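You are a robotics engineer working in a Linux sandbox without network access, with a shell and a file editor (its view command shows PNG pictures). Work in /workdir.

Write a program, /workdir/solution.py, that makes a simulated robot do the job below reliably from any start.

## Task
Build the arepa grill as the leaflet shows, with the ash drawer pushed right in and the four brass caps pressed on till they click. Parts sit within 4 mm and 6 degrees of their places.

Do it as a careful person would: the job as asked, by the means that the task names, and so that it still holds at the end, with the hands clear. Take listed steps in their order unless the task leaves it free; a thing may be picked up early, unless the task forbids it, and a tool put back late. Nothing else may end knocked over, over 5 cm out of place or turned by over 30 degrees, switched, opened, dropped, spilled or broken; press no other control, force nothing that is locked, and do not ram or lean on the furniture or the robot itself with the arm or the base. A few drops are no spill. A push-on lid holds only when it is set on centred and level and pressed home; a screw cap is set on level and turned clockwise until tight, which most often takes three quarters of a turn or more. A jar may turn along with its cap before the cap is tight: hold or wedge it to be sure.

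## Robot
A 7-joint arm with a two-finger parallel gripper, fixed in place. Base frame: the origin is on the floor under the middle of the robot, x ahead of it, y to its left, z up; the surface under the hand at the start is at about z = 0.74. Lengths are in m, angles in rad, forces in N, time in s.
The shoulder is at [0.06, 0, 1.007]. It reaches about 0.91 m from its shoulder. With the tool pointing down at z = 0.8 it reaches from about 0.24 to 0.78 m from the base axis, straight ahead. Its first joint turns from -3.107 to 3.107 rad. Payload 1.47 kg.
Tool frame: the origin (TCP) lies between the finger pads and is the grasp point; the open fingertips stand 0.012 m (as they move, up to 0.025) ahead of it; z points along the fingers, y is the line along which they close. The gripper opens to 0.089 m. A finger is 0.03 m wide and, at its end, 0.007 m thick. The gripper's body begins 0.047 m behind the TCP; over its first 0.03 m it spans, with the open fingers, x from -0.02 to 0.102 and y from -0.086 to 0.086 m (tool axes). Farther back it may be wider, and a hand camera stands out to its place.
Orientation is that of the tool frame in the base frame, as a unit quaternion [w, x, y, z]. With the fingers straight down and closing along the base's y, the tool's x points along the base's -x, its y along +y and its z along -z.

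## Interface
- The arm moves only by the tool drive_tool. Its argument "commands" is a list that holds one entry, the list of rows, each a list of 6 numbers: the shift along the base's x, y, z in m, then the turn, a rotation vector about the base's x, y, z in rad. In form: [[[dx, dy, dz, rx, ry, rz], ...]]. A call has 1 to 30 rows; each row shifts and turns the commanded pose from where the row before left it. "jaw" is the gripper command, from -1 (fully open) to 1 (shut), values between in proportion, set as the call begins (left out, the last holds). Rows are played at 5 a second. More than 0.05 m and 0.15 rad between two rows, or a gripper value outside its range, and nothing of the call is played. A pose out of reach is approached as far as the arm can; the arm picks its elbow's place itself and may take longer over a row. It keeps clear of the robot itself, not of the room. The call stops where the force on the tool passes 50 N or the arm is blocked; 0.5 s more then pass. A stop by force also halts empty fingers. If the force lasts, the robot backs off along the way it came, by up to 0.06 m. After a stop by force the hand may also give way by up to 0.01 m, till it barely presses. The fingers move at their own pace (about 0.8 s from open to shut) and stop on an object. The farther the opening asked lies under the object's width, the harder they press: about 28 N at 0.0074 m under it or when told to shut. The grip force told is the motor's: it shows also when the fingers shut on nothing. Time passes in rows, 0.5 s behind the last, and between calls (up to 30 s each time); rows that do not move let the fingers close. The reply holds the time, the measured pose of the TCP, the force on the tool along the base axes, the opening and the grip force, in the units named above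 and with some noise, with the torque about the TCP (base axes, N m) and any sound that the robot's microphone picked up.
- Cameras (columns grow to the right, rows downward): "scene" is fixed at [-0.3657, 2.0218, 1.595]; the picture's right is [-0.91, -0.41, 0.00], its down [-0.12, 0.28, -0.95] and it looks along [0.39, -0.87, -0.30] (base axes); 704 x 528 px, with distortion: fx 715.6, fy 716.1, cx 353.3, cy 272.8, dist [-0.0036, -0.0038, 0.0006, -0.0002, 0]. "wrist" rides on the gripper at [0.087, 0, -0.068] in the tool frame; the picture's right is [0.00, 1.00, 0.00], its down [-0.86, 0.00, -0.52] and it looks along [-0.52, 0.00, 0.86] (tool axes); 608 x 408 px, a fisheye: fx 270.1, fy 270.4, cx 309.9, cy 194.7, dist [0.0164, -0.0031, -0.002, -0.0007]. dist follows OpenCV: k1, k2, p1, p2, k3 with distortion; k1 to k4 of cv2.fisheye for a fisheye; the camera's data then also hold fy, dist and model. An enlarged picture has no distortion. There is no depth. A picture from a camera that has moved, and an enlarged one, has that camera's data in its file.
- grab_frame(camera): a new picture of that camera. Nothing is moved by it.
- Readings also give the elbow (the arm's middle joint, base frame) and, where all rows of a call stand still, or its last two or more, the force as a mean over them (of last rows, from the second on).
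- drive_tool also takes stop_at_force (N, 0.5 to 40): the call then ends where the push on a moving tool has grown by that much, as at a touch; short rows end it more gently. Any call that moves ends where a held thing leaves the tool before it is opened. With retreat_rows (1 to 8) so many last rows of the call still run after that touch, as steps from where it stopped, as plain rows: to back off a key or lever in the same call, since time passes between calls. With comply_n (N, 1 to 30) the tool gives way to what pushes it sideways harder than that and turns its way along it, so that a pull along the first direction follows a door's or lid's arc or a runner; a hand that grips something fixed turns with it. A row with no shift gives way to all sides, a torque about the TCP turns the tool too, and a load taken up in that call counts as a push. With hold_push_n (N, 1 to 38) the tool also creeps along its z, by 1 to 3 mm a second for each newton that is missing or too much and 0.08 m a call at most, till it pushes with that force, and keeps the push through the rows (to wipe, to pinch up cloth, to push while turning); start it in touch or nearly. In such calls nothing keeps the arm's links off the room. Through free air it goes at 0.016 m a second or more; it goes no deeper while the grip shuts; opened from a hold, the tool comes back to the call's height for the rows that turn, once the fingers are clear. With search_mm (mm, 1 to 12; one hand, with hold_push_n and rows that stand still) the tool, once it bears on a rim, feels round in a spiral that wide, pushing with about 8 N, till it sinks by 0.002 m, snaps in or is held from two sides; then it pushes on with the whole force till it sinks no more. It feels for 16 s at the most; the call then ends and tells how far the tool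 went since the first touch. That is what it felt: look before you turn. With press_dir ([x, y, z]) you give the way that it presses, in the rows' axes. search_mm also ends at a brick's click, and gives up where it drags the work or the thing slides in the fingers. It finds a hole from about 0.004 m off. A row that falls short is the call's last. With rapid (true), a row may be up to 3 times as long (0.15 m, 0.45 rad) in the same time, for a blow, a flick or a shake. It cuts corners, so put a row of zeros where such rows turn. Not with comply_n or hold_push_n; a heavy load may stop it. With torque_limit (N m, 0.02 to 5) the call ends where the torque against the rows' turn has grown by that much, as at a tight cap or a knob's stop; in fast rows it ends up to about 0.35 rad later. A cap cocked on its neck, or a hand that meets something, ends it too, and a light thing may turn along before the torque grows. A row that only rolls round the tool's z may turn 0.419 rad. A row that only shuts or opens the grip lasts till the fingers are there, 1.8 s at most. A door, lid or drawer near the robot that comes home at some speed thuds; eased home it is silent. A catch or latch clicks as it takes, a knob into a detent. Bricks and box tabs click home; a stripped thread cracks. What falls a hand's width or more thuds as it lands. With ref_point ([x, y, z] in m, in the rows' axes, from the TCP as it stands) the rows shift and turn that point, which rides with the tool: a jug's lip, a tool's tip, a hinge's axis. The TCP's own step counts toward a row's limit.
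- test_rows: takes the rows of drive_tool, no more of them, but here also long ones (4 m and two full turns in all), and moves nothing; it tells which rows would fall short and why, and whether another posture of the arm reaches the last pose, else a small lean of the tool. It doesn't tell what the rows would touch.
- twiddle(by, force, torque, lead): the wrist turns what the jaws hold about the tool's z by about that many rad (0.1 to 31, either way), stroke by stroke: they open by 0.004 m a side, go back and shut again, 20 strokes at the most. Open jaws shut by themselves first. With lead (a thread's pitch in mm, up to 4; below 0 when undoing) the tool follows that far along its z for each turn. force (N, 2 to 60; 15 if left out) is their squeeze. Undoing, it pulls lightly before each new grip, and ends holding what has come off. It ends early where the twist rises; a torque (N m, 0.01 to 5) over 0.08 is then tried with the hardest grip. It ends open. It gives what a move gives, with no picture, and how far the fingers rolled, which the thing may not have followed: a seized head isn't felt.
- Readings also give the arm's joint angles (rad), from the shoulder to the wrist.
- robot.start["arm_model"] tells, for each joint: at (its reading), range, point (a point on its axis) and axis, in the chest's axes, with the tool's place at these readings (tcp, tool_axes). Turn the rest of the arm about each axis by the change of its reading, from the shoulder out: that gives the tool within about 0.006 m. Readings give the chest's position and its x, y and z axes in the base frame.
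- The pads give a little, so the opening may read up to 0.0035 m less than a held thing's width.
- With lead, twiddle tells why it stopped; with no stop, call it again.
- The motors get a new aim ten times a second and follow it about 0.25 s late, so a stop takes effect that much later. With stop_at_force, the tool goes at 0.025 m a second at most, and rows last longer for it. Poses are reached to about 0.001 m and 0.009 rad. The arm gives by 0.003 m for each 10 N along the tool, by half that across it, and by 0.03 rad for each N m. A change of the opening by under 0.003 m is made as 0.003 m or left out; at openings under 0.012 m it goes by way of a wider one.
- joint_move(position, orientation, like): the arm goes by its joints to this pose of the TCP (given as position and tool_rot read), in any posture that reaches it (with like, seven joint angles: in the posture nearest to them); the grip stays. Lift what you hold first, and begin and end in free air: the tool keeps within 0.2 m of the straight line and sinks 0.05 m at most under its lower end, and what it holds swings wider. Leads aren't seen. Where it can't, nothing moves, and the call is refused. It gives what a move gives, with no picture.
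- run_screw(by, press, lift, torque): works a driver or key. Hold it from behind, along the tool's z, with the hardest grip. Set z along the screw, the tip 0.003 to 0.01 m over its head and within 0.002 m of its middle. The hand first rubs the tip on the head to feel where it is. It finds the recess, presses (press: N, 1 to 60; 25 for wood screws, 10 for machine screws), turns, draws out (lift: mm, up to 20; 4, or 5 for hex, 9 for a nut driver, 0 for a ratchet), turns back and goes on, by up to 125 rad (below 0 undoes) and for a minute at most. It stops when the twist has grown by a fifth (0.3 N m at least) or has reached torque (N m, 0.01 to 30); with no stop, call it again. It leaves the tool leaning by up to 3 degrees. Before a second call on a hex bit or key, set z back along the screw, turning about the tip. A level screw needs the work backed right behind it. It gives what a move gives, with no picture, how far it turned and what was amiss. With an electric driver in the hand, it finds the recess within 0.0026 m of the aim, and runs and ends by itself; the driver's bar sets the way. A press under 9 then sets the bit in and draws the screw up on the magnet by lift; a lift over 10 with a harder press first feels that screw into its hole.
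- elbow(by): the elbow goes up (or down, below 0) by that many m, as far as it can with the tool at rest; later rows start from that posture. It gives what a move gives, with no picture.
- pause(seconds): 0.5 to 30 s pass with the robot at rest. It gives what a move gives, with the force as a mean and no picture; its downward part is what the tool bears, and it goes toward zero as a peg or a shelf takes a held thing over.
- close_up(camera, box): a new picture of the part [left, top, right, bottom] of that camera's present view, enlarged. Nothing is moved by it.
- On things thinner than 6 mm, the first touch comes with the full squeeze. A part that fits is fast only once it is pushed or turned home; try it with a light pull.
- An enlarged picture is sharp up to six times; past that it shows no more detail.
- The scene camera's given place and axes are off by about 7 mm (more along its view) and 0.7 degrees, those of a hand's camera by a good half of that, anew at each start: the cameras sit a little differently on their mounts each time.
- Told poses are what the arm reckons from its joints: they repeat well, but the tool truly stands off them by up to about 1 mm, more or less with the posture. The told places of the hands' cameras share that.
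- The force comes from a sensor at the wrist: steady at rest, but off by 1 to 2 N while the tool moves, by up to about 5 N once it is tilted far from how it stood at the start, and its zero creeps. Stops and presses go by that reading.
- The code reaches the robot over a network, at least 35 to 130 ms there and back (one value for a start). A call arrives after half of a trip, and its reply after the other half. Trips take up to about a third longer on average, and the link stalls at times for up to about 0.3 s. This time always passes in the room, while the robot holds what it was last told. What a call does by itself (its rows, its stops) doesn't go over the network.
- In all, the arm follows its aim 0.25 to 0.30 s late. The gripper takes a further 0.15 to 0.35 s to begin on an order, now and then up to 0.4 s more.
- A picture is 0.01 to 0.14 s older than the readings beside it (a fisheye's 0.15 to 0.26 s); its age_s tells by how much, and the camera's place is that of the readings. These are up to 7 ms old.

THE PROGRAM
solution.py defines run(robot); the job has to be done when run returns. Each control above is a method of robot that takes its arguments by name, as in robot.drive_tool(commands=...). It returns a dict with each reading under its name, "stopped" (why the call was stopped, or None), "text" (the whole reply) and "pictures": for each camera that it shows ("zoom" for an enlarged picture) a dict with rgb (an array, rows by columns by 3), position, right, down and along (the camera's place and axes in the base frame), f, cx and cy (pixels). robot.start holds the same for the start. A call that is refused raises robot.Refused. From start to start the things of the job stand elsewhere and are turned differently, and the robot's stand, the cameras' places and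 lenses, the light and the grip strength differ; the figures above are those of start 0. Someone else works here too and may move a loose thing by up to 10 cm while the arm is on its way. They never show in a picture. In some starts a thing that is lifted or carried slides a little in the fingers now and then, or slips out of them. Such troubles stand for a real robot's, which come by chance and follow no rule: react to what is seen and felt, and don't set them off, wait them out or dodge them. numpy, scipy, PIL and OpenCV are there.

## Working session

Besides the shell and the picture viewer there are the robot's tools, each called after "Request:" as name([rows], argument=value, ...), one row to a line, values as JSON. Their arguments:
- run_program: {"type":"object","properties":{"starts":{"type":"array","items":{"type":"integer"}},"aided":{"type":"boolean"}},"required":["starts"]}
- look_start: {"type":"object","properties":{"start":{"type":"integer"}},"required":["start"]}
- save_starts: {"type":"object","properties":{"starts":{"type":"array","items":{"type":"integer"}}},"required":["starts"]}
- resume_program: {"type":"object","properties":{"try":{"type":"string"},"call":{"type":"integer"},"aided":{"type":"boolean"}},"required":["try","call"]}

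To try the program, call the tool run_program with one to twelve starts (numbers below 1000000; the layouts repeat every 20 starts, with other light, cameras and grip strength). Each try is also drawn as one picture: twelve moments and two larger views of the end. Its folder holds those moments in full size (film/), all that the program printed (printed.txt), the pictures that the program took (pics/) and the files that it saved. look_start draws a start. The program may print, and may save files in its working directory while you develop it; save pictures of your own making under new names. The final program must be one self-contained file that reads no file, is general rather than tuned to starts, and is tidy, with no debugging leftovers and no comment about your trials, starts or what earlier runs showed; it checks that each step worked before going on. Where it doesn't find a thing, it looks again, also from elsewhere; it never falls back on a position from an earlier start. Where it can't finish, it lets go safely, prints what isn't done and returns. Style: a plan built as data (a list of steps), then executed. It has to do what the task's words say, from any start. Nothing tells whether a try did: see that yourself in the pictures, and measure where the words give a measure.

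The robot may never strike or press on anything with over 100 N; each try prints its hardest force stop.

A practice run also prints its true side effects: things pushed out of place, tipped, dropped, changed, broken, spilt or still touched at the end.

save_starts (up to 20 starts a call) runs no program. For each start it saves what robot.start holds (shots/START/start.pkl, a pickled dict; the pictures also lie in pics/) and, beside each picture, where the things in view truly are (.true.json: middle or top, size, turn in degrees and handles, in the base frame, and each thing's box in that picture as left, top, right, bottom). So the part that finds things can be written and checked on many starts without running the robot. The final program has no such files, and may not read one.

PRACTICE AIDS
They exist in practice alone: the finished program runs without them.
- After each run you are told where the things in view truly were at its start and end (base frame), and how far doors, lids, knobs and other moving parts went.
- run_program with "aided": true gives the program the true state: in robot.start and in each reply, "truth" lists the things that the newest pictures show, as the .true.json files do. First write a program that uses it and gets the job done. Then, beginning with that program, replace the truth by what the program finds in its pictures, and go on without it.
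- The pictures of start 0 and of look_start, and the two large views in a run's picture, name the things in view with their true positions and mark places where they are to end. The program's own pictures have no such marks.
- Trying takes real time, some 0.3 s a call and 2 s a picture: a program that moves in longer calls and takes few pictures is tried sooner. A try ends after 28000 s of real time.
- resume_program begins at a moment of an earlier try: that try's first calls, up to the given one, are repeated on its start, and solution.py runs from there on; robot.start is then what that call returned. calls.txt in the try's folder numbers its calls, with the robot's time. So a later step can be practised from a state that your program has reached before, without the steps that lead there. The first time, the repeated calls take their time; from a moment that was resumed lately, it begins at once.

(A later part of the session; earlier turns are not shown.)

```bash
cd /workdir && cat src/30_vision.py src/37_search.py
```

```text
# ------------------------------------------------------------------------------------- pictures

class View:
    """One picture, with its lens, its told place, and the (shape, pose) pairs of the hand in it."""

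    def __init__(self, picture, hand_shapes, mount_error):
        self.rgb = np.asarray(picture["rgb"])
        self.focal = np.array([picture["f"], picture.get("fy", picture["f"])])
        self.centre = np.array([picture["cx"], picture["cy"]])
        self.fisheye = np.array(picture["dist"]) if picture.get("model") == "fisheye" else None
        self.told = shift(*picture["position"])
        axes = np.column_stack([picture["right"], picture["down"], picture["along"]])
        self.told[:3, :3] = Rotation.from_matrix(axes).as_matrix()
        self.pose = self.told @ mount_error
        self.hand = hand_shapes
        smooth = cv2.GaussianBlur(self.rgb.astype(np.float32), (0, 0), 0.7)
        self.slopes = [cv2.Sobel(smooth, -1, *order, scale=1 / 8) for order in ((1, 0), (0, 1))]

    def lens(self, points):
        """The pixels of points that are given in the camera's axes."""
        if self.fisheye is None:
            return points[..., :2] / np.maximum(points[..., 2:], 1e-4) * self.focal + self.centre
        across = np.maximum(np.hypot(points[..., 0], points[..., 1]), 1e-12)
        angle = np.arctan2(across, points[..., 2])
        bent = angle * np.polyval(np.r_[self.fisheye[::-1], 1], np.minimum(angle, 1.4) ** 2)
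        return points[..., :2] * (bent / across)[..., None] * self.focal + self.centre

    def project(self, points):
        return self.lens(apply(inv(self.pose), points))

    def shows(self, pixels, margin=4):
        size = np.array(self.rgb.shape[1::-1])
        inside = ((pixels > margin) & (pixels < size - 1 - margin)).all(axis=-1)
        if self.fisheye is not None:
            inside &= np.linalg.norm(pixels - self.centre, axis=-1) < 0.47 * size[0]
        return inside

    def first_hits(self, rays, things):
        """Depth and normal where rays from the camera meet the hand or the (shape, pose) things."""
        depth, normal = np.full(len(rays), np.inf), np.zeros((len(rays), 3))
        for shape, pose in [*things, *self.hand]:
            far, facing = shape.cast(apply(inv(pose), self.pose[:3, 3]), rays @ pose[:3, :3])
            nearer = far < depth
            depth[nearer], normal[nearer] = far[nearer], facing[nearer] @ pose[:3, :3].T
        return depth, normal


def sample(image, pixels):
    """The image's values at an array of pixel places."""
    grid = pixels.reshape(len(pixels), -1, 2).astype(np.float32)
    values = cv2.remap(image, grid, None, cv2.INTER_LINEAR, borderMode=cv2.BORDER_REPLICATE)
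    return values.reshape(pixels.shape[:-1] + image.shape[2:])


class Trace:
    """The edges of a posed shape that a view should show, and the picture's edges beside them."""

    PITCH = 9

    def __init__(self, view, shape, pose, others, fillers=False):
        self.view = view
        eye = view.pose[:3, 3]
        pixel = np.linalg.norm(apply(pose, shape.middle) - eye) / view.focal[0]
        edge, fraction = shape.edge_samples(apply(inv(pose), eye), self.PITCH * pixel, fillers)
        ends = shape.corners[shape.edges[edge]]
        along = unit(ends[:, 1] - ends[:, 0]) @ pose[:3, :3].T
        local = ends[:, 0] + (ends[:, 1] - ends[:, 0]) * fraction[:, None]
        points = apply(pose, local)
        pixels = view.project(points)
        aside = np.cross(along, unit(points - eye))
        kept = np.flatnonzero(view.shows(pixels) & (np.linalg.norm(aside, axis=1) > 0.25))
        sight = points[kept] - eye
        distance = np.linalg.norm(sight, axis=1)
        (left, left_face), (right, right_face) = (
            view.first_hits(unit(sight + side * unit(aside[kept])), [(shape, pose), *others])
            for side in (-0.02 * MM, 0.02 * MM))
        unhidden = np.minimum(left, right) > distance - 0.5 * MM
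        stands_out = np.maximum(left, right) > distance + 0.7 * MM
        kept = kept[unhidden & (stands_out | ((left_face * right_face).sum(axis=1) < 0.9))]
        self.edge, self.fraction = edge[kept], fraction[kept]
        self.local, self.along, self.pixels = local[kept], along[kept], pixels[kept]
        self.tangent = unit(view.project(points[kept] + 0.1 * MM * along[kept]) - self.pixels)
        self.normal = self.tangent[:, ::-1] * [1, -1]

    def offsets(self, camera_from_shape):
        """How far each sample moves across its edge, in pixels, with the shape posed otherwise."""
        return ((self.view.lens(apply(camera_from_shape, self.local)) - self.pixels) * self.normal).sum(axis=1)

    def scan(self, reach):
        """For each sample and each offset up to reach: how surely, and just where, an edge runs."""
        across = np.arange(-reach, reach + 1)
        grid = (self.pixels[:, None, None] + across[:, None, None] * self.normal[:, None, None]
                + np.linspace(-4.5, 4.5, 7)[:, None] * self.tangent[:, None, None])
        slope_x, slope_y = (sample(slope, grid) for slope in self.view.slopes)
        cos, sin = self.normal.T.astype(np.float32)[:, :, None, None, None]
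        power = ((cos * slope_x + sin * slope_y).mean(axis=2) ** 2).sum(axis=2)
        clutter = ((cos * slope_y - sin * slope_x) ** 2).mean(axis=2).sum(axis=2)
        clutter = ndimage.uniform_filter1d(clutter, 3, axis=1)
        size = np.sqrt(power)
        before, after = np.roll(size, 1, axis=1), np.roll(size, -1, axis=1)
        peak = (size > before) & (size >= after)
        peak[:, [0, -1]] = False
        sure = peak * power / (power + 2 * clutter + 0.3)
        sure *= size / (ndimage.maximum_filter1d(size, 7, axis=1) + 1e-6)
        place = across + peak * 0.5 * (after - before) / np.maximum(2 * size - before - after, 1e-6)
        return sure ** 2, place


Fit = namedtuple("Fit", "pose support samples")


def best_apart(places, merit, gap, count, pool):
    """The numbers of the best tries, without those whose place is within a gap of a better one's."""
    order = np.argsort(-merit)[:pool]
    places, left, chosen = places[order], np.ones(len(order), bool), []
    while left.any() and len(chosen) < count:
        chosen.append(left.argmax())
        left &= np.linalg.norm(places - places[chosen[-1]], axis=1) > gap
    return order[chosen]


def align(traces, placings, spread, search=True):
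    """Finds the numbers that lay the traces on the pictures' edges.

    placings(numbers) gives each trace's shape in its camera's axes, and spread tells how far each
    number is expected to be off zero. Returns the numbers and, for each sample, how well an edge
    bears it out.
    """
    free = np.flatnonzero(spread)
    basis = np.diag(spread)[free]

    def offsets(scaled):
        return np.concatenate([t.offsets(p) for t, p in zip(traces, placings(scaled @ basis))])

    rates = np.column_stack([offsets(0.01 * row) / 0.01 for row in np.eye(len(free))])
    swing = np.percentile(np.linalg.norm(rates, axis=1), 90)
    reach = int(np.clip(2.2 * swing + 4, 6, 70)) if search else 5
    sure, place = (np.vstack(part) for part in zip(*(t.scan(reach) for t in traces)))
    rows = np.arange(len(sure))
    best = np.zeros(len(free))
    if search:
        rng = np.random.default_rng(0)
        few = rows[::len(rows) // 500 + 1]
        seeds, width, in_pixels = best[None], 1.0, np.linalg.qr(rates, mode="r").T / np.sqrt(len(rates))
        while True:
            blur = max(1.0, width * swing / (9 if len(free) <= 3 else 5))
            bell = -np.arange(-3 * int(blur), 3 * int(blur) + 1) ** 2 / (2 * blur ** 2)
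            field = np.exp(ndimage.grey_dilation(np.log(sure[few] + 1e-6), structure=bell[None]))
            field[:, [0, -1]] = 0
            tries = np.vstack([seeds, rng.choice(seeds, 2000) + width * rng.standard_normal((2000, len(free)))])
            columns = np.clip(np.rint(tries @ rates[few].T).astype(int) + reach, 0, 2 * reach)
            merit = field[np.arange(len(few)), columns].mean(axis=1) * np.exp(-0.01 * (tries ** 2).sum(axis=1))
            seeds = tries[best_apart(tries @ in_pixels, merit, blur, 20, 600)]
            if width * swing < 1.5:
                break
            width *= 0.45
        best = seeds[0]
    for blur in (1.5, 1.2, 1.0, 0.8, 0.7, 0.7):
        miss = place - offsets(best)[:, None]
        pull = sure * np.exp(-miss ** 2 / (2 * blur ** 2))
        nearest = pull.argmax(axis=1)
        weight = pull[rows, nearest]
        stiffness = (rates.T * weight) @ rates + np.eye(len(free))
        best = best + np.linalg.solve(stiffness, rates.T @ (weight * miss[rows, nearest]) - best)
    borne = (sure * (np.abs(place - offsets(best)[:, None]) < 1.5)).max(axis=1)
    return best @ basis, np.minimum(borne / 0.4, 1)


def fit(shape, pose, views, spread, others=(), pivot=None, search=True):
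    """Moves a shape, from the given pose, onto its edges in the views.

    spread gives the expected shifts and turns along the axes of pivot, a frame within the shape.
    """
    pivot = np.eye(4) if pivot is None else pivot
    borne = np.zeros(0)
    for scale in (1.0, 0.25, 0.0) if search else (0.0,):
        traces = [t for t in (Trace(view, shape, pose, others) for view in views) if len(t.local)]
        if sum(len(t.local) for t in traces) < 8:
            return Fit(pose, 0.0, 0)

        def moved(numbers):
            return pose @ pivot @ twist(numbers) @ inv(pivot)

        numbers, borne = align(traces, lambda n: [inv(t.view.pose) @ moved(n) for t in traces],
                               np.asarray(spread) * (scale or 0.25), search=scale > 0)
        pose = moved(numbers)
    return Fit(pose, borne.mean(), len(borne))


def fit_mount(views, shape, pose):
    """How the camera truly sits on the hand, from views of one flat-lying thing from several sides.

    Returns the mount's error, the thing's pose, and how well the poorest view bears them out.
    """
    spread = np.r_[4 * MM, 4 * MM, 5 * MM, np.full(3, 0.4 * DEG), 8 * MM, 8 * MM, 1.5 * DEG]
    loose = np.r_[12 * MM, 12 * MM, 5 * MM, 0.4 * DEG, 0.4 * DEG, 2 * DEG]
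    marks = [view.project(apply(fit(shape, pose, [view], loose).pose, shape.corners)) for view in views]
    error = np.eye(4)

    def corrected(numbers):
        return error @ twist(numbers), pose @ flat(*numbers[6:8], 0, numbers[8])

    def placings(numbers):
        mount, place = corrected(numbers)
        return [inv(view.told @ mount) @ place for view in views]

    def misses(scaled):
        pixels = [view.lens(apply(placing, shape.corners)) for view, placing in zip(views, placings(scaled * spread))]
        return np.r_[0.3 * scaled, np.ravel(pixels) - np.ravel(marks)]

    error, pose = corrected(optimize.least_squares(misses, np.zeros(9), loss="soft_l1").x * spread)
    for _ in range(2):
        for view in views:
            view.pose = view.told @ error
        traces = [Trace(view, shape, pose, ()) for view in views]
        numbers, borne = align(traces, placings, 0.2 * spread)
        error, pose = corrected(numbers)
    shares = np.split(borne, np.cumsum([len(trace.local) for trace in traces])[:-1])
    return error, pose, min(share.mean() for share in shares)

# ----------------------------------------------------------------------- parts that have fallen

def resting(name, x=0, y=0):
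    """A part's pose, turned by so many degrees, with its middle over the origin and its lowest point on it."""
    shape, pose = SHAPES[name], turn(x * DEG, y * DEG)
    return shift(*-apply(pose, shape.middle)[:2], -apply(pose, shape.corners)[:, 2].min()) @ pose


# The ways in which each part comes to lie on level ground, the handiest first.
RESTS = {name: [resting(name, *angles) for angles in turns] for name, turns in {
    "post": [(0, 90)], "side panel": [(90, 0)], "end panel": [(90, 0)], "drawer": [(0, 0)], "grate": [(0, 0)],
    "bar": [(0, 0)], "cap": [(0, 0), (0, 90), (0, 180)]}.items()}


def level_axes(shape, pose):
    """A frame within a posed shape: at its middle, with the base frame's axes."""
    return inv(pose) @ shift(*apply(pose, shape.middle))


class Overhead(View):
    """A view of the bench, redrawn as if the camera had looked straight down, with the edges and the brass
    in it that belong neither to the bench's paint nor to a known thing."""

    SIZE, SLANTS = 600, 12

    def __init__(self, view, scene, known):
        half, focal, eye = self.SIZE / 2, view.focal[0], view.pose[:3, 3]
        places = np.dstack([*(np.mgrid[:self.SIZE, :self.SIZE][::-1] - half) / focal, np.ones((self.SIZE, self.SIZE))])
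        places = eye + places * [1, -1, -1] * (eye[2] - scene.height)
        pixels = view.project(places)
        super().__init__(dict(rgb=sample(view.rgb, pixels), f=focal, cx=half, cy=half, position=eye,
                              right=[1, 0, 0], down=[0, -1, 0], along=[0, 0, -1]), [], np.eye(4))
        self.seen = view.shows(pixels) & ~grown(hidden_by(self, view.hand), 2 * CELL) & (values_at(scene.to_clutter, places) > 0)
        colours = cv2.GaussianBlur(self.rgb.astype(np.float32), (0, 0), 1)
        redness, known_caps = tint(colours, 0, 1), hidden_by(self, [thing for thing in known if thing[0] is SHAPES["cap"]])
        brass = (tint(colours, 1, 2) - 0.8 * redness > 0.55) & (np.abs(redness - 0.25) < 0.35)
        self.brass = cv2.GaussianBlur((brass & self.seen & ~grown(known_caps, 2 * CELL)).astype(np.float32), (0, 0), 5)
        painted = shrunk(grown(redness < 0.42 * np.percentile(redness[self.seen], 10), CELL), 5 * CELL)
        slope = (self.slopes[0] + 1j * self.slopes[1]) / (colours.mean(axis=2, keepdims=True) + 25)
        slope = np.sqrt(ndimage.gaussian_filter((slope ** 2).mean(axis=2), 0.8))
        lines = cv2.Canny(*(np.rint(1000 * part).astype(np.int16) for part in (slope.real, slope.imag)), 20, 35, L2gradient=True)
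        rows, columns = np.nonzero(self.seen & ~painted & (lines > 0))
        slant = np.angle(slope[rows, columns]) + np.pi / 2
        marks = [np.zeros((1, 4))]
        for thing in known:
            trace = Trace(self, *thing, [other for other in known if other is not thing], fillers=True)
            marks += [self.marks(trace.pixels + run * trace.tangent, np.angle(trace.tangent @ [1, 1j])) for run in range(-4, 5, 2)]
        new = cKDTree(np.vstack(marks)).query(self.marks(np.column_stack([columns, rows]), slant))[0] > 2.5
        self.gaps = []
        for number in range(self.SLANTS):
            alike = new & (np.abs(wrap(slant - number * np.pi / self.SLANTS, np.pi)) < 14 * DEG)
            empty = np.ones((self.SIZE, self.SIZE), np.uint8)
            empty[rows[alike], columns[alike]] = 0
            self.gaps.append(np.minimum(cv2.distanceTransform(empty, cv2.DIST_L2, 5), 99))
        self.blur = self.field = None

    @staticmethod
    def marks(pixels, slants):
        return np.column_stack([pixels, 2.5 * np.cos(2 * slants), 2.5 * np.sin(2 * slants)])

    def cells(self, x, y, z):
        return tuple(np.clip(self.focal[0] * part / z + self.SIZE / 2 + 0.5, 0, self.SIZE - 1).astype(int) for part in (y, -x))

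    def brass_at(self, points):
        return self.brass[self.cells(*(points - self.pose[:3, 3]).T)]

    def edges_at(self, points, along, blur):
        """How much nearer than is usual thereabouts an edge runs to each point, in that point's direction."""
        if blur != self.blur:
            near = [np.exp(-gap ** 2 / (2 * blur ** 2)) for gap in self.gaps]
            self.blur, self.field = blur, np.array([(some - cv2.blur(some, (31, 31))) * self.seen for some in near])
        x, y, z = points - self.pose[:3, 3, None, None].astype(np.float32)
        slant = np.arctan2(along[1] * z - along[2] * y, along[2] * x - along[0] * z)
        return self.field[(np.rint(slant * self.SLANTS / np.pi).astype(int) % self.SLANTS, *self.cells(x, y, z))]


class Hunt:
    """A search for a part that lies more or less in one of its RESTS. A try is the place of the part's
    middle, two tilts and a yaw."""

    def __init__(self, name, rest, overheads, scene):
        shape, view = SHAPES[name], overheads[0]
        self.name, self.overheads, self.scene, self.rng = name, overheads, scene, np.random.default_rng(0)
        self.centred = shift(*-apply(rest, shape.middle)) @ rest
        trace = Trace(view, shape, shift(*view.pose[:3, 3] - [0, 0, 6 * shape.radius]) @ self.centred, [])
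        few = self.rng.permutation(len(trace.local))[:60]
        self.outline, self.along = apply(self.centred, trace.local[few]), trace.along[few]
        skin = apply(self.centred, shape.skin(shape.radius / 5))
        self.underside = skin[np.argsort(skin[:, 2] + 3 * MM * self.rng.random(len(skin)))[:40]]
        self.lowest = scene.height - skin[:, 2].min()
        size = np.ptp(self.outline, axis=0)[:2] / 2
        self.one_side = self.outline[:, size.argmin()] > 0
        self.free = np.r_[1, 1, 1, size[::-1] > 20 * MM, name != "cap" or abs(rest[2, 2]) < 0.5]
        self.scale = np.r_[1, 1, 1.5, 1.5 / np.maximum(size[::-1], 20 * MM), 1 / np.hypot(*size)] * MM

    @staticmethod
    def placed(tries, points, shifted=True):
        turned = Rotation.from_euler("xyz", tries[:, 3:]).as_matrix() @ points.T + shifted * tries[:, :3, None]
        return np.moveaxis(turned.astype(np.float32), 1, 0)

    def strewn(self, around, radius, ground, count=5000):
        """Tries round a place, most of them resting on the ground, which is a grid of heights."""
        rng, tries = self.rng, np.zeros((count, 6))
        tries[:, :2] = around + radius * rng.uniform(-1, 1, (count, 2)) * rng.random((count, 1)) ** 0.3
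        tries[:, 3:5] = rng.laplace(0, 9 * DEG, (count, 2)) * (rng.random((count, 1)) < 0.7) * self.free[3:5]
        tries[:, 5] = rng.uniform(-np.pi, np.pi, count) * self.free[5]
        points = np.moveaxis(self.placed(tries, self.underside), 0, -1)
        above = (values_at(ground, points) - points[..., 2]).max(axis=1) - self.lowest
        tries[:, 2] = self.lowest + above * np.minimum(5 * rng.random(count), 1)
        return tries

    def merits(self, tries, blur):
        points, along = self.placed(tries, self.outline), self.placed(tries, self.along, shifted=False)
        values = np.mean([view.edges_at(points, along, blur) for view in self.overheads], axis=0)
        one, other = values[:, self.one_side].mean(axis=1), values[:, ~self.one_side].mean(axis=1)
        merits = (one + other) / 2 - np.abs(one - other) / 4
        if self.name == "cap":
            merits = (merits + np.mean([view.brass_at(tries[:, :3]) for view in self.overheads], axis=0)) / 2
        return merits * (values_at(self.scene.to_edge, tries) > -10 * MM) * (tries[:, 2] > self.lowest - 2 * MM)

    def best(self, around, radius, ground):
        """The likeliest poses, as (merit, pose) pairs."""
        batches = [self.strewn(around, radius, ground) for _ in range(30)]
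        for blur in np.repeat((4, 3, 2.5) if self.name == "bar" else (4, 2.5, 1.5, 1.2), 3):
            merits = np.concatenate([self.merits(batch, blur) for batch in batches])
            tries = np.vstack(batches)
            chosen = best_apart(tries / self.scale, merits, 14, int(15 * blur + 10), 4000)
            seeds, size = tries[chosen], (50, len(chosen), 6)
            steps = [self.rng.standard_normal(size) * self.rng.choice([0, 0.6, 1.5], size) for _ in range(4)]
            batches = [seeds, *(np.vstack(seeds + blur * self.free * self.scale * step) for step in steps)]
        return [(merit, flat(*seed[:3], seed[5]) @ turn(y=seed[4]) @ turn(x=seed[3]) @ self.centred)
                for merit, seed in zip(merits[chosen], seeds)]


def fit_fallen(name, pose, views, known, ground):
    """Fits a part to views from several sides: lying level on the ground, unless it plainly fits better otherwise."""
    shape, spans = SHAPES[name], np.var(SHAPES[name].corners, axis=0)
    turns = np.minimum(2.5 * MM / np.sqrt(spans.sum() - spans), 9 * DEG) * [1, name != "bar", name != "cap"]
    free = fit(shape, pose, views, np.r_[np.full(3, 3.5 * MM), turns], known, pivot=shift(*shape.middle))
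    free = free._replace(support=free.support - 0.08)
    askew = min((free.pose @ inv(rest) for rest in RESTS[name]), key=tilt_of)
    if tilt_of(askew) > 20 * DEG:
        return free
    middle = apply(free.pose, shape.middle)
    height = np.percentile(values_at(ground, apply(free.pose, shape.skin(shape.radius / 5))), 70)
    level = flat(*middle[:2], height, yaw_of(askew)) @ inv(askew) @ free.pose
    level = fit(shape, level, views, [3 * MM, 3 * MM, 0.5 * MM, 0, 0, 2 * DEG], known, pivot=level_axes(shape, level))
    return max(level, free, key=lambda found: found.support)


def fallen_poses(name, views, scene, known, ground, around, radius):
    """The likeliest poses of a part that has come to rest round a place, as (merit, pose) pairs."""
    overheads = [Overhead(view, scene, known) for view in views]
    return [pair for rest in RESTS[name] for pair in Hunt(name, rest, overheads, scene).best(around, radius, ground)[:8]]
```

```bash
cd /workdir && cat src/35_bench.py; cat dev/spy.py; cat dev/fl.py dev/f2.py dev/h3.py
```

```text
# ------------------------------------------------------------------------- the bench from above

CELL = 2.5 * MM
GRID_X, GRID_Y = np.arange(0.15, 1.1, CELL), np.arange(-0.85, 0.85, CELL)
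GRID = np.stack(np.meshgrid(GRID_X, GRID_Y, indexing="ij"), axis=-1)


def cell_of(points):
    cells = np.rint((np.asarray(points)[..., :2] - GRID[0, 0]) / CELL).astype(int)
    return np.clip(cells, 0, np.array(GRID.shape[:2]) - 1)


def values_at(grid, points):
    return grid[tuple(np.moveaxis(cell_of(points), -1, 0))]


def disc(radius):
    cells = int(round(radius / CELL))
    return (np.hypot(*np.mgrid[-cells:cells + 1, -cells:cells + 1]) <= cells + 0.3).astype(np.uint8)


def grown(mask, radius):
    return cv2.dilate(mask.astype(np.uint8), disc(radius)) > 0


def shrunk(mask, radius):
    return ~grown(~mask, radius)


def filled(size, cells):
    """A mask of the convex hull of some cells."""
    hull = cv2.convexHull(np.ascontiguousarray(cells[:, ::-1], np.int32))
    return cv2.fillConvexPoly(np.zeros(size, np.uint8), hull, 1) > 0


def footprint(shape, pose):
    return np.any([filled(GRID.shape[:2], cell_of(apply(pose, solid))) for solid in shape.solids], axis=0)


def hidden_by(view, things):
    """The pixels of a view that the (shape, pose) things cover."""
    mask = np.zeros(view.rgb.shape[:2], bool)
    for shape, pose in things:
        for solid in shape.solids:
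            points = np.vstack([solid] + [(solid + corner) / 2 for corner in solid[:16]])
            pixels = np.clip(view.project(apply(pose, points)), -2000, 2000)
            mask |= filled(mask.shape, np.rint(pixels[:, ::-1]))
    return mask


def distance_from(mask):
    """How far each cell lies from the mask; below zero within it."""
    if not mask.any():
        return np.ones(mask.shape)
    return CELL * (ndimage.distance_transform_edt(~mask) - ndimage.distance_transform_edt(mask))


def tint(colours, one, other):
    return np.log((colours[..., one] + 6) / (colours[..., other] + 6))


def top_view(view, height, hiders=()):
    """A view's colours on a level plane, and how near it was to each cell (zero where it didn't see)."""
    points = np.dstack([GRID, np.full(GRID.shape[:2], height)])
    pixels = view.project(points)
    hidden = ndimage.maximum_filter(hidden_by(view, [*view.hand, *hiders]), 9)
    seen = view.shows(pixels) & (sample(hidden.astype(np.float32), pixels) == 0)
    colours = sample(cv2.GaussianBlur(view.rgb.astype(np.float32), (0, 0), 0.8), pixels)
    return colours, seen / np.linalg.norm(points - view.pose[:3, 3], axis=2)


def darkened(colours, painted):
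    """Where it is much darker than the paint round about."""
    light, weight = np.log(colours[..., 1] + 6), painted
    for _ in range(3):
        total, count = (cv2.GaussianBlur(part.astype(np.float32), (0, 0), 24) for part in (light * weight, weight))
        usual = total / (count + 1e-6)
        weight = painted & (light > usual - 0.15)
    return cv2.GaussianBlur(light - usual, (0, 0), 1.5) < -0.33


class Bench:
    """What some views show of the bench: its painted top, and the things that lie on it."""

    PLANE = 12 * MM

    def __init__(self, views, height):
        self.views, self.height = views, height
        colours, nearness = map(np.array, zip(*(top_view(view, height + self.PLANE) for view in views)))
        nearest = nearness.argmax(axis=0)[None]
        self.colours = np.take_along_axis(colours, nearest[..., None], axis=0)[0]
        self.seen = nearness.max(axis=0) > 0
        near = nearness.max(axis=0) > np.percentile(nearness.max(axis=0)[self.seen], 50)
        self.paint = np.percentile(tint(self.colours, 0, 1)[near], 20)
        painted = (nearness > 0) & (tint(colours, 0, 1) < 0.42 * self.paint)
        bare = np.array([mask & ~darkened(image, mask) for image, mask in zip(colours, painted)])
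        self.covered = self.seen & ~np.take_along_axis(bare, nearest, axis=0)[0]

    def top_and_clutter(self, things):
        """The cells of the bench's top, and those where something other than the given things stands."""
        seen = bare = np.zeros_like(self.seen)
        for view in self.views:
            colours, nearness = top_view(view, self.height, things)
            seen, bare = seen | (nearness > 0), bare | (nearness > 0) & (tint(colours, 0, 1) < 0.4 * self.paint)
        patches, count = ndimage.label(shrunk(grown(bare, 5 * MM), 20 * MM))
        sizes = np.bincount(patches.ravel())
        top = grown(filled(bare.shape, np.argwhere((patches > 0) & (sizes[patches] > 0.05 * sizes[1:].max()))), 15 * MM)
        return top, grown(shrunk(seen & ~bare & shrunk(top, 10 * MM), 12 * MM), 12 * MM)

    def candidates(self, name, taken, count):
        """The likeliest poses of a large part that lies flat, going by its outline alone."""
        covered = (self.covered & ~taken).astype(np.float32)[::2, ::2]
        bare = (self.seen & ~self.covered).astype(np.float32)[::2, ::2]
        yaws, scores = np.arange(0, 360 if name == "drawer" else 180, 5) * DEG, []
        for yaw in yaws:
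            inside = np.any([filled((91, 91), np.rint(apply(turn(z=yaw), solid)[:, :2] / (2 * CELL)) + 45)
                             for solid in SHAPES[name].solids], axis=0)
            whole = ndimage.binary_closing(inside, iterations=2)
            rim = ndimage.binary_dilation(whole, iterations=4) & ~ndimage.binary_dilation(whole)
            border = whole & ~ndimage.binary_erosion(whole, iterations=4)
            inner = inside / inside.sum() + border / border.sum()
            scores.append(cv2.filter2D(covered, -1, inner / 2) + cv2.filter2D(bare, -1, rim / rim.sum()))
        scores = np.array(scores)
        peaks = np.argwhere((scores == ndimage.maximum_filter(scores, (7, 9, 9), mode="wrap")) & (scores > 1.15))
        peaks = peaks[np.argsort(-scores[tuple(peaks.T)])[:count]]
        return [(flat(*GRID[2 * i, 2 * j], self.height, yaws[k]), scores[k, i, j] / 2) for k, i, j in peaks]

    def find(self, name, shape, others=()):
        """The likely poses of a large part, the surest first; the others are (shape, pose) pairs that are
        known already."""
        taken = np.any([np.zeros_like(self.seen)] + [footprint(*other) for other in others], axis=0)
        found = []
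        for (start, outline), angle in itertools.product(self.candidates(name, taken, 4), LOOKALIKES.get(name, [0])):
            views = sorted(self.views, key=lambda view: apart(view.pose, start)[0])[:2]
            pose, support, _ = fit(shape, start @ turn(z=angle * DEG), views, [7 * MM, 7 * MM, 0, 0, 0, 3 * DEG])
            found.append((support * outline, pose))
        return [pose for merit, pose in sorted(found, key=lambda pair: -pair[0]) if merit > 0.22]

    def caps(self, others):
        """The poses of the brass caps that lie about clear of the other things, the surest first."""
        taken = grown(np.any([footprint(*other) for other in others], axis=0), 5 * MM)
        brass = (tint(self.colours, 1, 2) > 0.45) & (np.abs(tint(self.colours, 0, 1) - 0.1) < 0.4)
        inside = disc(12 * MM)
        ring = disc(27 * MM) - np.pad(disc(20 * MM), 3)
        score = (cv2.filter2D((brass & self.seen & ~taken).astype(np.float32), -1, inside / inside.sum())
                 - cv2.filter2D((self.covered & ~taken).astype(np.float32), -1, ring / ring.sum()))
        score = ndimage.gaussian_filter(score, 1)
        peaks = np.argwhere((score == ndimage.maximum_filter(score, 11)) & (score > 0.25))
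        return [shift(*GRID[i, j], self.height) for i, j in peaks[np.argsort(-score[tuple(peaks.T)])]
                if np.linalg.norm(GRID[i, j] - SHOULDER[:2]) < 0.85]

# ---- development only: logging
import pickle as _pk, time as _time
_T0=_time.time()
_S={'n':0,'robot':None,'fits':[],'calls':0,'clock':0,'truth':None}
def _f(a,k=1000,d=1): return '['+' '.join(f'{x*k:.{d}f}' for x in a)+']'
_read0=Arm.read
def _read(self,reply):
    _read0(self,reply); _S['clock']=reply.get('clock',0)
    extra={k:v for k,v in reply.items() if 'sound' in k or 'heard' in k}
    if reply.get('stopped') or extra or 'out of reach' in reply['text']:
        print(f"    c{_S['calls']} t{_S['clock']:.0f} at {_f(reply['position'])} F{_f(self.force,1)} w{self.opening*1000:.1f} {'touch' if 'as much as was asked' in (reply.get('stopped') or '') else reply.get('stopped')} {extra or ''}",'OUT OF REACH' if 'out of reach' in reply['text'] else '')
    new={k for k in set(reply)-_S.setdefault('keys',set(reply)) if not k.startswith(('stopped in','mean','joints all'))}
    if new: print('    new keys',{k:reply[k] for k in new if k!='pictures'}); _S['keys']|=new
Arm.read=_read
class _Robot:
    def __init__(s,r): s._r=r; s.start=r.start; s.Refused=r.Refused
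    def __getattr__(s,n):
        f=getattr(s._r,n)
        def g(**k):
            _S['calls']+=1; r=f(**k)
            if 'truth' in r: _S['truth']=r['truth']
            for w in ('click','thud','crack','heard','sound'):
                if w in r['text'].lower(): print(f"    c{_S['calls']} SOUND",[l for l in r['text'].splitlines() if w in l.lower()]); break
            open('texts.txt','a').write(f"--{_S['calls']} {n} { {a:b for a,b in k.items() if a!='commands'} }\n{r['text']}\n")
            return r
        return g
_sight0=Builder.sight
def _sight(self,thing,view,spread,pivot=None,**k):
    before=thing.pose; rs=[]
    global fit
    f0=fit
    def f1(*a,**kk):
        r=f0(*a,**kk); rs.append(r); return r
    fit=f1
    try: ok=_sight0(self,thing,view,spread,pivot,**k)
    finally: fit=f0
    r=min(rs,key=lambda r:np.abs(r.pose-thing.pose).sum()) if ok else max(rs,key=lambda r:r.support)
    P=np.eye(4) if pivot is None else pivot
    d=step_between(np.eye(4),inv(before@P)@r.pose@P); _S['n']+=1
    tr=''
    if _S['truth']:
        c=apply(r.pose,thing.shape.middle); key={'side panel':'notched','end panel':'ledged'}.get(thing.name,thing.name)
        ts=[t for t in _S['truth'] if key in t['name']]
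        if ts:
            t=min(ts,key=lambda t:np.linalg.norm(c-t['centre'])); tr=f" vs truth {_f(c-t['centre'])} yaw {wrap(yaw_of(r.pose)/DEG-t['yaw'],90):.1f} tilt {t['tilt']}"
            if thing is self.held: tr+=f" slid {_f(self.arm.pose[:3,:3].T@(t['centre']-apply(self.arm.pose@inv(self.held_by.pose),thing.shape.middle)))}"
    print(f"  s{_S['n']} c{_S['calls']} {thing.name}{' (held)' if thing is self.held else ''} sup {'>'.join('%.2f'%x.support for x in rs)}/{r.samples}{'' if ok else ' UNSEEN'} d{_f(d[:3])}{_f(d[3:],1/DEG)}{tr}")
    _pk.dump(dict(name=thing.name,rgb=cv2.imencode('.jpg',view.rgb,[1,97])[1],focal=view.focal,centre=view.centre,fisheye=view.fisheye,pose=view.pose,told=view.told,tool=self.arm.pose,opening=self.arm.opening,
        before=before,after=r.pose,spread=spread,pivot=pivot,group=[(t.name,inv(thing.pose)@t.pose) for t in self.scene.group(thing)],
        others=[(t.name,t.pose) for t in self.scene.things if t not in self.scene.group(thing)]),open(f"s{_S['n']:03d}.pkl",'wb'))
    return ok
Builder.sight=_sight
def _wrap(cls,name,show):
    f=getattr(cls,name)
    def g(self,*a,**k):
        show(self,*a); return f(self,*a,**k)
    setattr(cls,name,g)
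_wrap(Builder,'take',lambda s,p,g:print(f"  take {p.name} {_f(p.pose[:3,3])} cost {g.cost:.1f} lean {tilt_of(g.pose@turn(x=np.pi))/DEG:.0f} w {g.width*1e3:.0f} stretch {stretch(p.pose@g.pose):.3f} roll {wrist_roll(p.pose@g.pose)/DEG:.0f}"))
_wrap(Builder,'drag',lambda s,k,r:print(f"  drag {k} {len(r)} from {_f(r[0][:2,3])} {yaw_of(r[0])/DEG:.0f} to {_f(r[-1][:2,3])} {yaw_of(r[-1])/DEG:.0f}"))
_wrap(Builder,'let_go',lambda s,*a:print(f"  let go at {_f((inv(s.base.pose)@s.held.pose)[:3,3])} F{_f(s.arm.force,1)} w{s.arm.opening*1000:.1f}"))
_push0=Builder.push
def _push(self,c,w,r,f,done):
    def d(s): print(f"  push short {s*1000:.1f} F{_f(self.arm.force,1)} {self.arm.sounds}"); return done(s)
    return _push0(self,c,w,r,f,d)
Builder.push=_push
_wrap(Builder,'place_base',lambda s:print(f"  height {s.scene.height:.4f} mount {_f(s.arm.mount_error[:3,3])}"))
def _dump(b,**more):
    T=b.scene.things
    _pk.dump(dict(height=b.scene.height,err=b.arm.mount_error,things=[(t.name,t.pose,None if t.carrier is None else 'arm' if t.carrier is b.arm else T.index(t.carrier)) for t in T],
        fitted=[T.index(t) for t in b.fitted],step=_S['step'],edge=b.scene.to_edge.astype(np.float16),clutter=b.scene.to_clutter.astype(np.float16),
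        held=b.held and (T.index(b.held),tuple(b.held_by),b.taken_from,b.seat),**more),open(f"state_{_S['calls']:04d}.pkl",'wb'))
def _keep(b,v):
    return dict(rgb=cv2.imencode('.jpg',v.rgb,[1,97])[1],focal=v.focal,centre=v.centre,fisheye=v.fisheye,pose=v.pose,told=v.told,tool=b.arm.pose,opening=b.arm.opening,truth=_S['truth'])
def _fallen(b):
    _dump(b); part=b.held; P=part.pose; call=_S['calls']; print(f"  DROPPED {part.name} c{call} from {_f(P[:3,3])}")
    part.hand_over(None); b.held=None; vs=[]; b.arm.robot.grab_frame(camera='scene')
    for yaw,lean in ((0,None),(70,0),(-70,0)):
        t=b.vantage(P,.26) if lean is None else pulled_in(hand(apply(flat(*P[:2,3],b.scene.height,bearing(P)+yaw*DEG),[-.02,0,.28]),bearing(P)+yaw*DEG))
        b.travel(t,FULL_OPENING); vs.append(_keep(b,b.arm.look())); vs.append(_keep(b,b.arm.look_at(box(120,120,0)*MM+[*P[:2,3],b.scene.height])))
    for y in np.linspace(.44,-.44,5):
        b.travel(hand((.52,y,b.scene.height+.37),0,CAMERA_SLANT),FULL_OPENING); vs.append(_keep(b,b.arm.look()))
    _pk.dump(dict(views=vs,call=call,name=part.name,pose=P),open('drop.pkl','wb'))
if not hasattr(Builder,'find_fallen'): Builder.find_fallen=_fallen
def _titled(step):
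    def g(b,*a):
        print(f"== {step.title} c{_S['calls']} t{_S['clock']:.0f} cpu{_time.process_time():.0f} real{_time.time()-_T0:.0f} rss{__import__('resource').getrusage(0).ru_maxrss>>10}")
        _S['step']=_TITLES.index(step.title); _dump(b)
        return getattr(b,step.action.__name__)(*a)
    return step._replace(action=g)
_TITLES=[s.title for s in PLAN]
_el0=Arm.lift_elbow
_rd1=Arm.read
def _rd(self,r): _rd1(self,r); _S['J']=np.array(r['joint angles'])
Arm.read=_rd
def _el(self):
    c,t,J=_S['calls'],_S['clock'],_S['J']; _el0(self)
    if _S['calls']>c: print(f"  elbow c{c} {_S['clock']-t:.1f}s {_f(J,1/DEG,0)} > {_f(_S['J'],1/DEG,0)}")
Arm.lift_elbow=_el
_wrap(Builder,'unfold',lambda s:print(f"  unfold c{_S['calls']}"))
PLAN=[_titled(s) for s in PLAN]
_run0=run
def run(robot):
    _run0(_Robot(robot)); print(" "*2600+f"END c{_S['calls']} t{_S['clock']:.0f} cpu{_time.process_time():.0f} real{_time.time()-_T0:.0f} rss{__import__('resource').getrusage(0).ru_maxrss>>10}")
# falls: python dev/fl.py [name] -> list;  fall(tag) loads one
exec(open('/workdir/dev/tools.py').read())
def dview(d):
    rgb=cv2.imdecode(d['rgb'],1) if d['rgb'].ndim<3 else d['rgb']
    v=View(dict(rgb=rgb,f=d['focal'][0],fy=d['focal'][1],cx=d['centre'][0],cy=d['centre'][1],position=d['told'][:3,3],right=d['told'][:3,0],down=d['told'][:3,1],along=d['told'][:3,2]),[(finger_shape(round(d['opening'],3)),d['tool'])],np.eye(4))
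    v.fisheye=d['fisheye']; v.pose=d['pose']; v.tool=d['tool']; return v
FALLS=sorted(glob.glob('/workdir/runs/01[6-9]_*/fall*.pkl')+glob.glob('/workdir/runs/0[2-9]*/fall*.pkl'))
tag=lambda f:f.split('start')[1].replace('/fall','.')[:-4]
def fall(t):
    f=[f for f in FALLS if tag(f)==t][-1]; D=pickle.load(open(f,'rb')); D['V']=[dview(d) for d in D['views']]
    sc=Scene(D['height']); sc.to_edge=D['edge'].astype(float); sc.to_clutter=D['clutter'].astype(float)
    sc.things=[Thing(n,P) for n,P,c in D['things']]
    for t,(n,P,c) in zip(sc.things,D['things']):
        if isinstance(c,int): t.hand_over(sc.things[c])
    D['scene']=sc; return D
# python dev/f2.py name|tags -> search results vs truth
exec(open('/workdir/dev/fl.py').read())
import time
def go(t,show=False):
    D=fall(t); sc=D['scene']; name=D['name']; sh=SHAPES[name]; t0=time.time(); known=sc.solids()
    G=sc.relief([])+sc.height; r=fallen_poses(name,D['V'][:3],sc,known,G,apply(D['pose'],sh.middle)[:2],0.17); t1=time.time()
    fs=[(m,fit_fallen(name,p,D['V'][:3],known,G)) for m,p in r]; fs.sort(key=lambda x:-x[0]-x[1].support); t2=time.time()
    def desc(m,f):
        c=apply(f.pose,sh.middle); e=f"{np.linalg.norm(c-D['true']['centre'])*1000:.0f}" if D['true'] else str(((c-[0,0,sc.height])*1000).round().astype(int))
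        return f"{m:.2f}+{f.support:.2f} t{tilt_of(f.pose)/DEG:.0f} e{e}"
    z=[(m,fit_fallen(name,f.pose,D['V'][3:],known,G)) for m,f in fs if np.linalg.norm(apply(f.pose,sh.middle)-apply(fs[0][1].pose,sh.middle))<.03]; z.sort(key=lambda x:-x[1].support); z=[x for i,x in enumerate(z) if all(x[1].pose[:3,2]@y[1].pose[:3,2]<.9 for y in z[:i])][:3]
    print(t,name,D['true'] and D['true']['tilt'],f'{t1-t0:.0f}+{t2-t1:.0f}s',' | '.join(desc(*x) for x in fs[:1]),'==>',' | '.join(desc(*x) for x in z),flush=True); return D,fs,z
if __name__=='__main__':
    ts=[]
    for a in sys.argv[1:]: ts+=[a] if a[0].isdigit() else [tag(f) for f in FALLS if a in pickle.load(open(f,'rb'))['name']]
    for t in ts: go(t)

# ---- harness: lets go of parts on the way, and records views of where they land
def _record(b,part,P,n):
    b.held=None; b.scene.things.remove(part); vs=[]; b.arm.move(shift(z=.02)@b.arm.aim); before=_S.get('last_truth')
    for t in b.three_sides(P):
        b.travel(t,FULL_OPENING); vs.append(_keep(b,b.arm.look()))
    key={'side panel':'notched','end panel':'ledged'}.get(part.name,part.name); known=[apply(t.pose,t.shape.middle) for t in b.scene.named(part.name)]+_S['lost']
    ts=[t for v in vs for t in v['truth'] if key in t['name'] and all(np.linalg.norm(k-t['centre'])>.008 for k in known)]
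    true=ts[-1] if ts else None; c=np.array(true['centre']) if true else np.r_[P[:2,3],b.scene.height]
    if true: _S['lost'].append(c)
    print(f"  LANDED {part.name} from {_f(P[:3,3],d=0)} -> {true}")
    r=(part.shape.radius+.02 if true else .13)
    for t in b.three_sides(shift(*c))[::-1]:
        b.travel(t,FULL_OPENING); vs.append(_keep(b,b.arm.look_at(box(r,r,0)+c)))
    T=b.scene.things
    _pk.dump(dict(views=vs,name=part.name,pose=P,true=true,lost=list(_S['lost']),height=b.scene.height,things=[(t.name,t.pose,T.index(t.carrier) if t.carrier else None) for t in T],
        edge=b.scene.to_edge.astype(np.float16),clutter=b.scene.to_clutter.astype(np.float16)),open(f'fall{n:02d}.pkl','wb'))
def _drop(b,name,seat,way,rng,n):
    b.fetch(name,seat); part=b.held; arm=b.arm
    goal=b.at(b.seat,60*MM,CRUISE) if name=='drawer' else b.at(b.seat,0,KINDS[name].mouth+20*MM)
    rows=arm.rows_through([*b.crossing(goal),goal],.9); k=int(rng.uniform(0,1)*len(rows))
    if k>2: arm.drive(rows[:k-2])
    P=part.pose; arm.drive(rows[max(k-2,0):k+1]+[STILL]*3,jaw=1-2*(b.held_by.width+.005)/FULL_OPENING); arm.aim=arm.pose
    _record(b,part,part.pose,n)
def run(robot):
    robot=_Robot(robot); b=Builder(robot); _S['lost']=[]; seed=int(robot.start['pictures']['wrist']['rgb'].astype(np.int64).sum()); rng=np.random.default_rng(seed)
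    role=seed%5; n=0; print('ROLE',role)
    for step in PLAN[:-1]:
        name=step.arguments[0] if step.arguments else None; i=int(step.title.split()[-3]) if name else 0
        if role<2: drop=name=='post' or name=='cap' and i<3 or name=='bar' and i<3 or name and 'panel' in name and i==1; skip=not drop and step not in PLAN[:3]
        elif role==2: drop=name=='post' and i>2 or name in('drawer','grate') or name and 'panel' in name; skip=not drop and step not in PLAN[:5]
        else: drop=name=='bar' and i in(1,4,6) or name=='cap'; skip='pressing' in step.title
        if skip: continue
        if drop:
            print('== DROP',step.title,_S['calls'],_S['clock']); n+=1
            try: _drop(b,*step.arguments,rng,n)
            except (Trouble,robot.Refused) as e:
                print('harness:',e)
                if b.held: b.arm.grip(b.held_by.opening); _record(b,b.held,b.held.pose,n)
        elif not b.attempt(step): break
    print(" "*2600+f"END c{_S['calls']} t{_S['clock']:.0f} cpu{_time.process_time():.0f} real{_time.time()-_T0:.0f} rss0")
def _ff(b): _record(b,b.held,b.held.pose,90)
Builder.find_fallen=_ff
```

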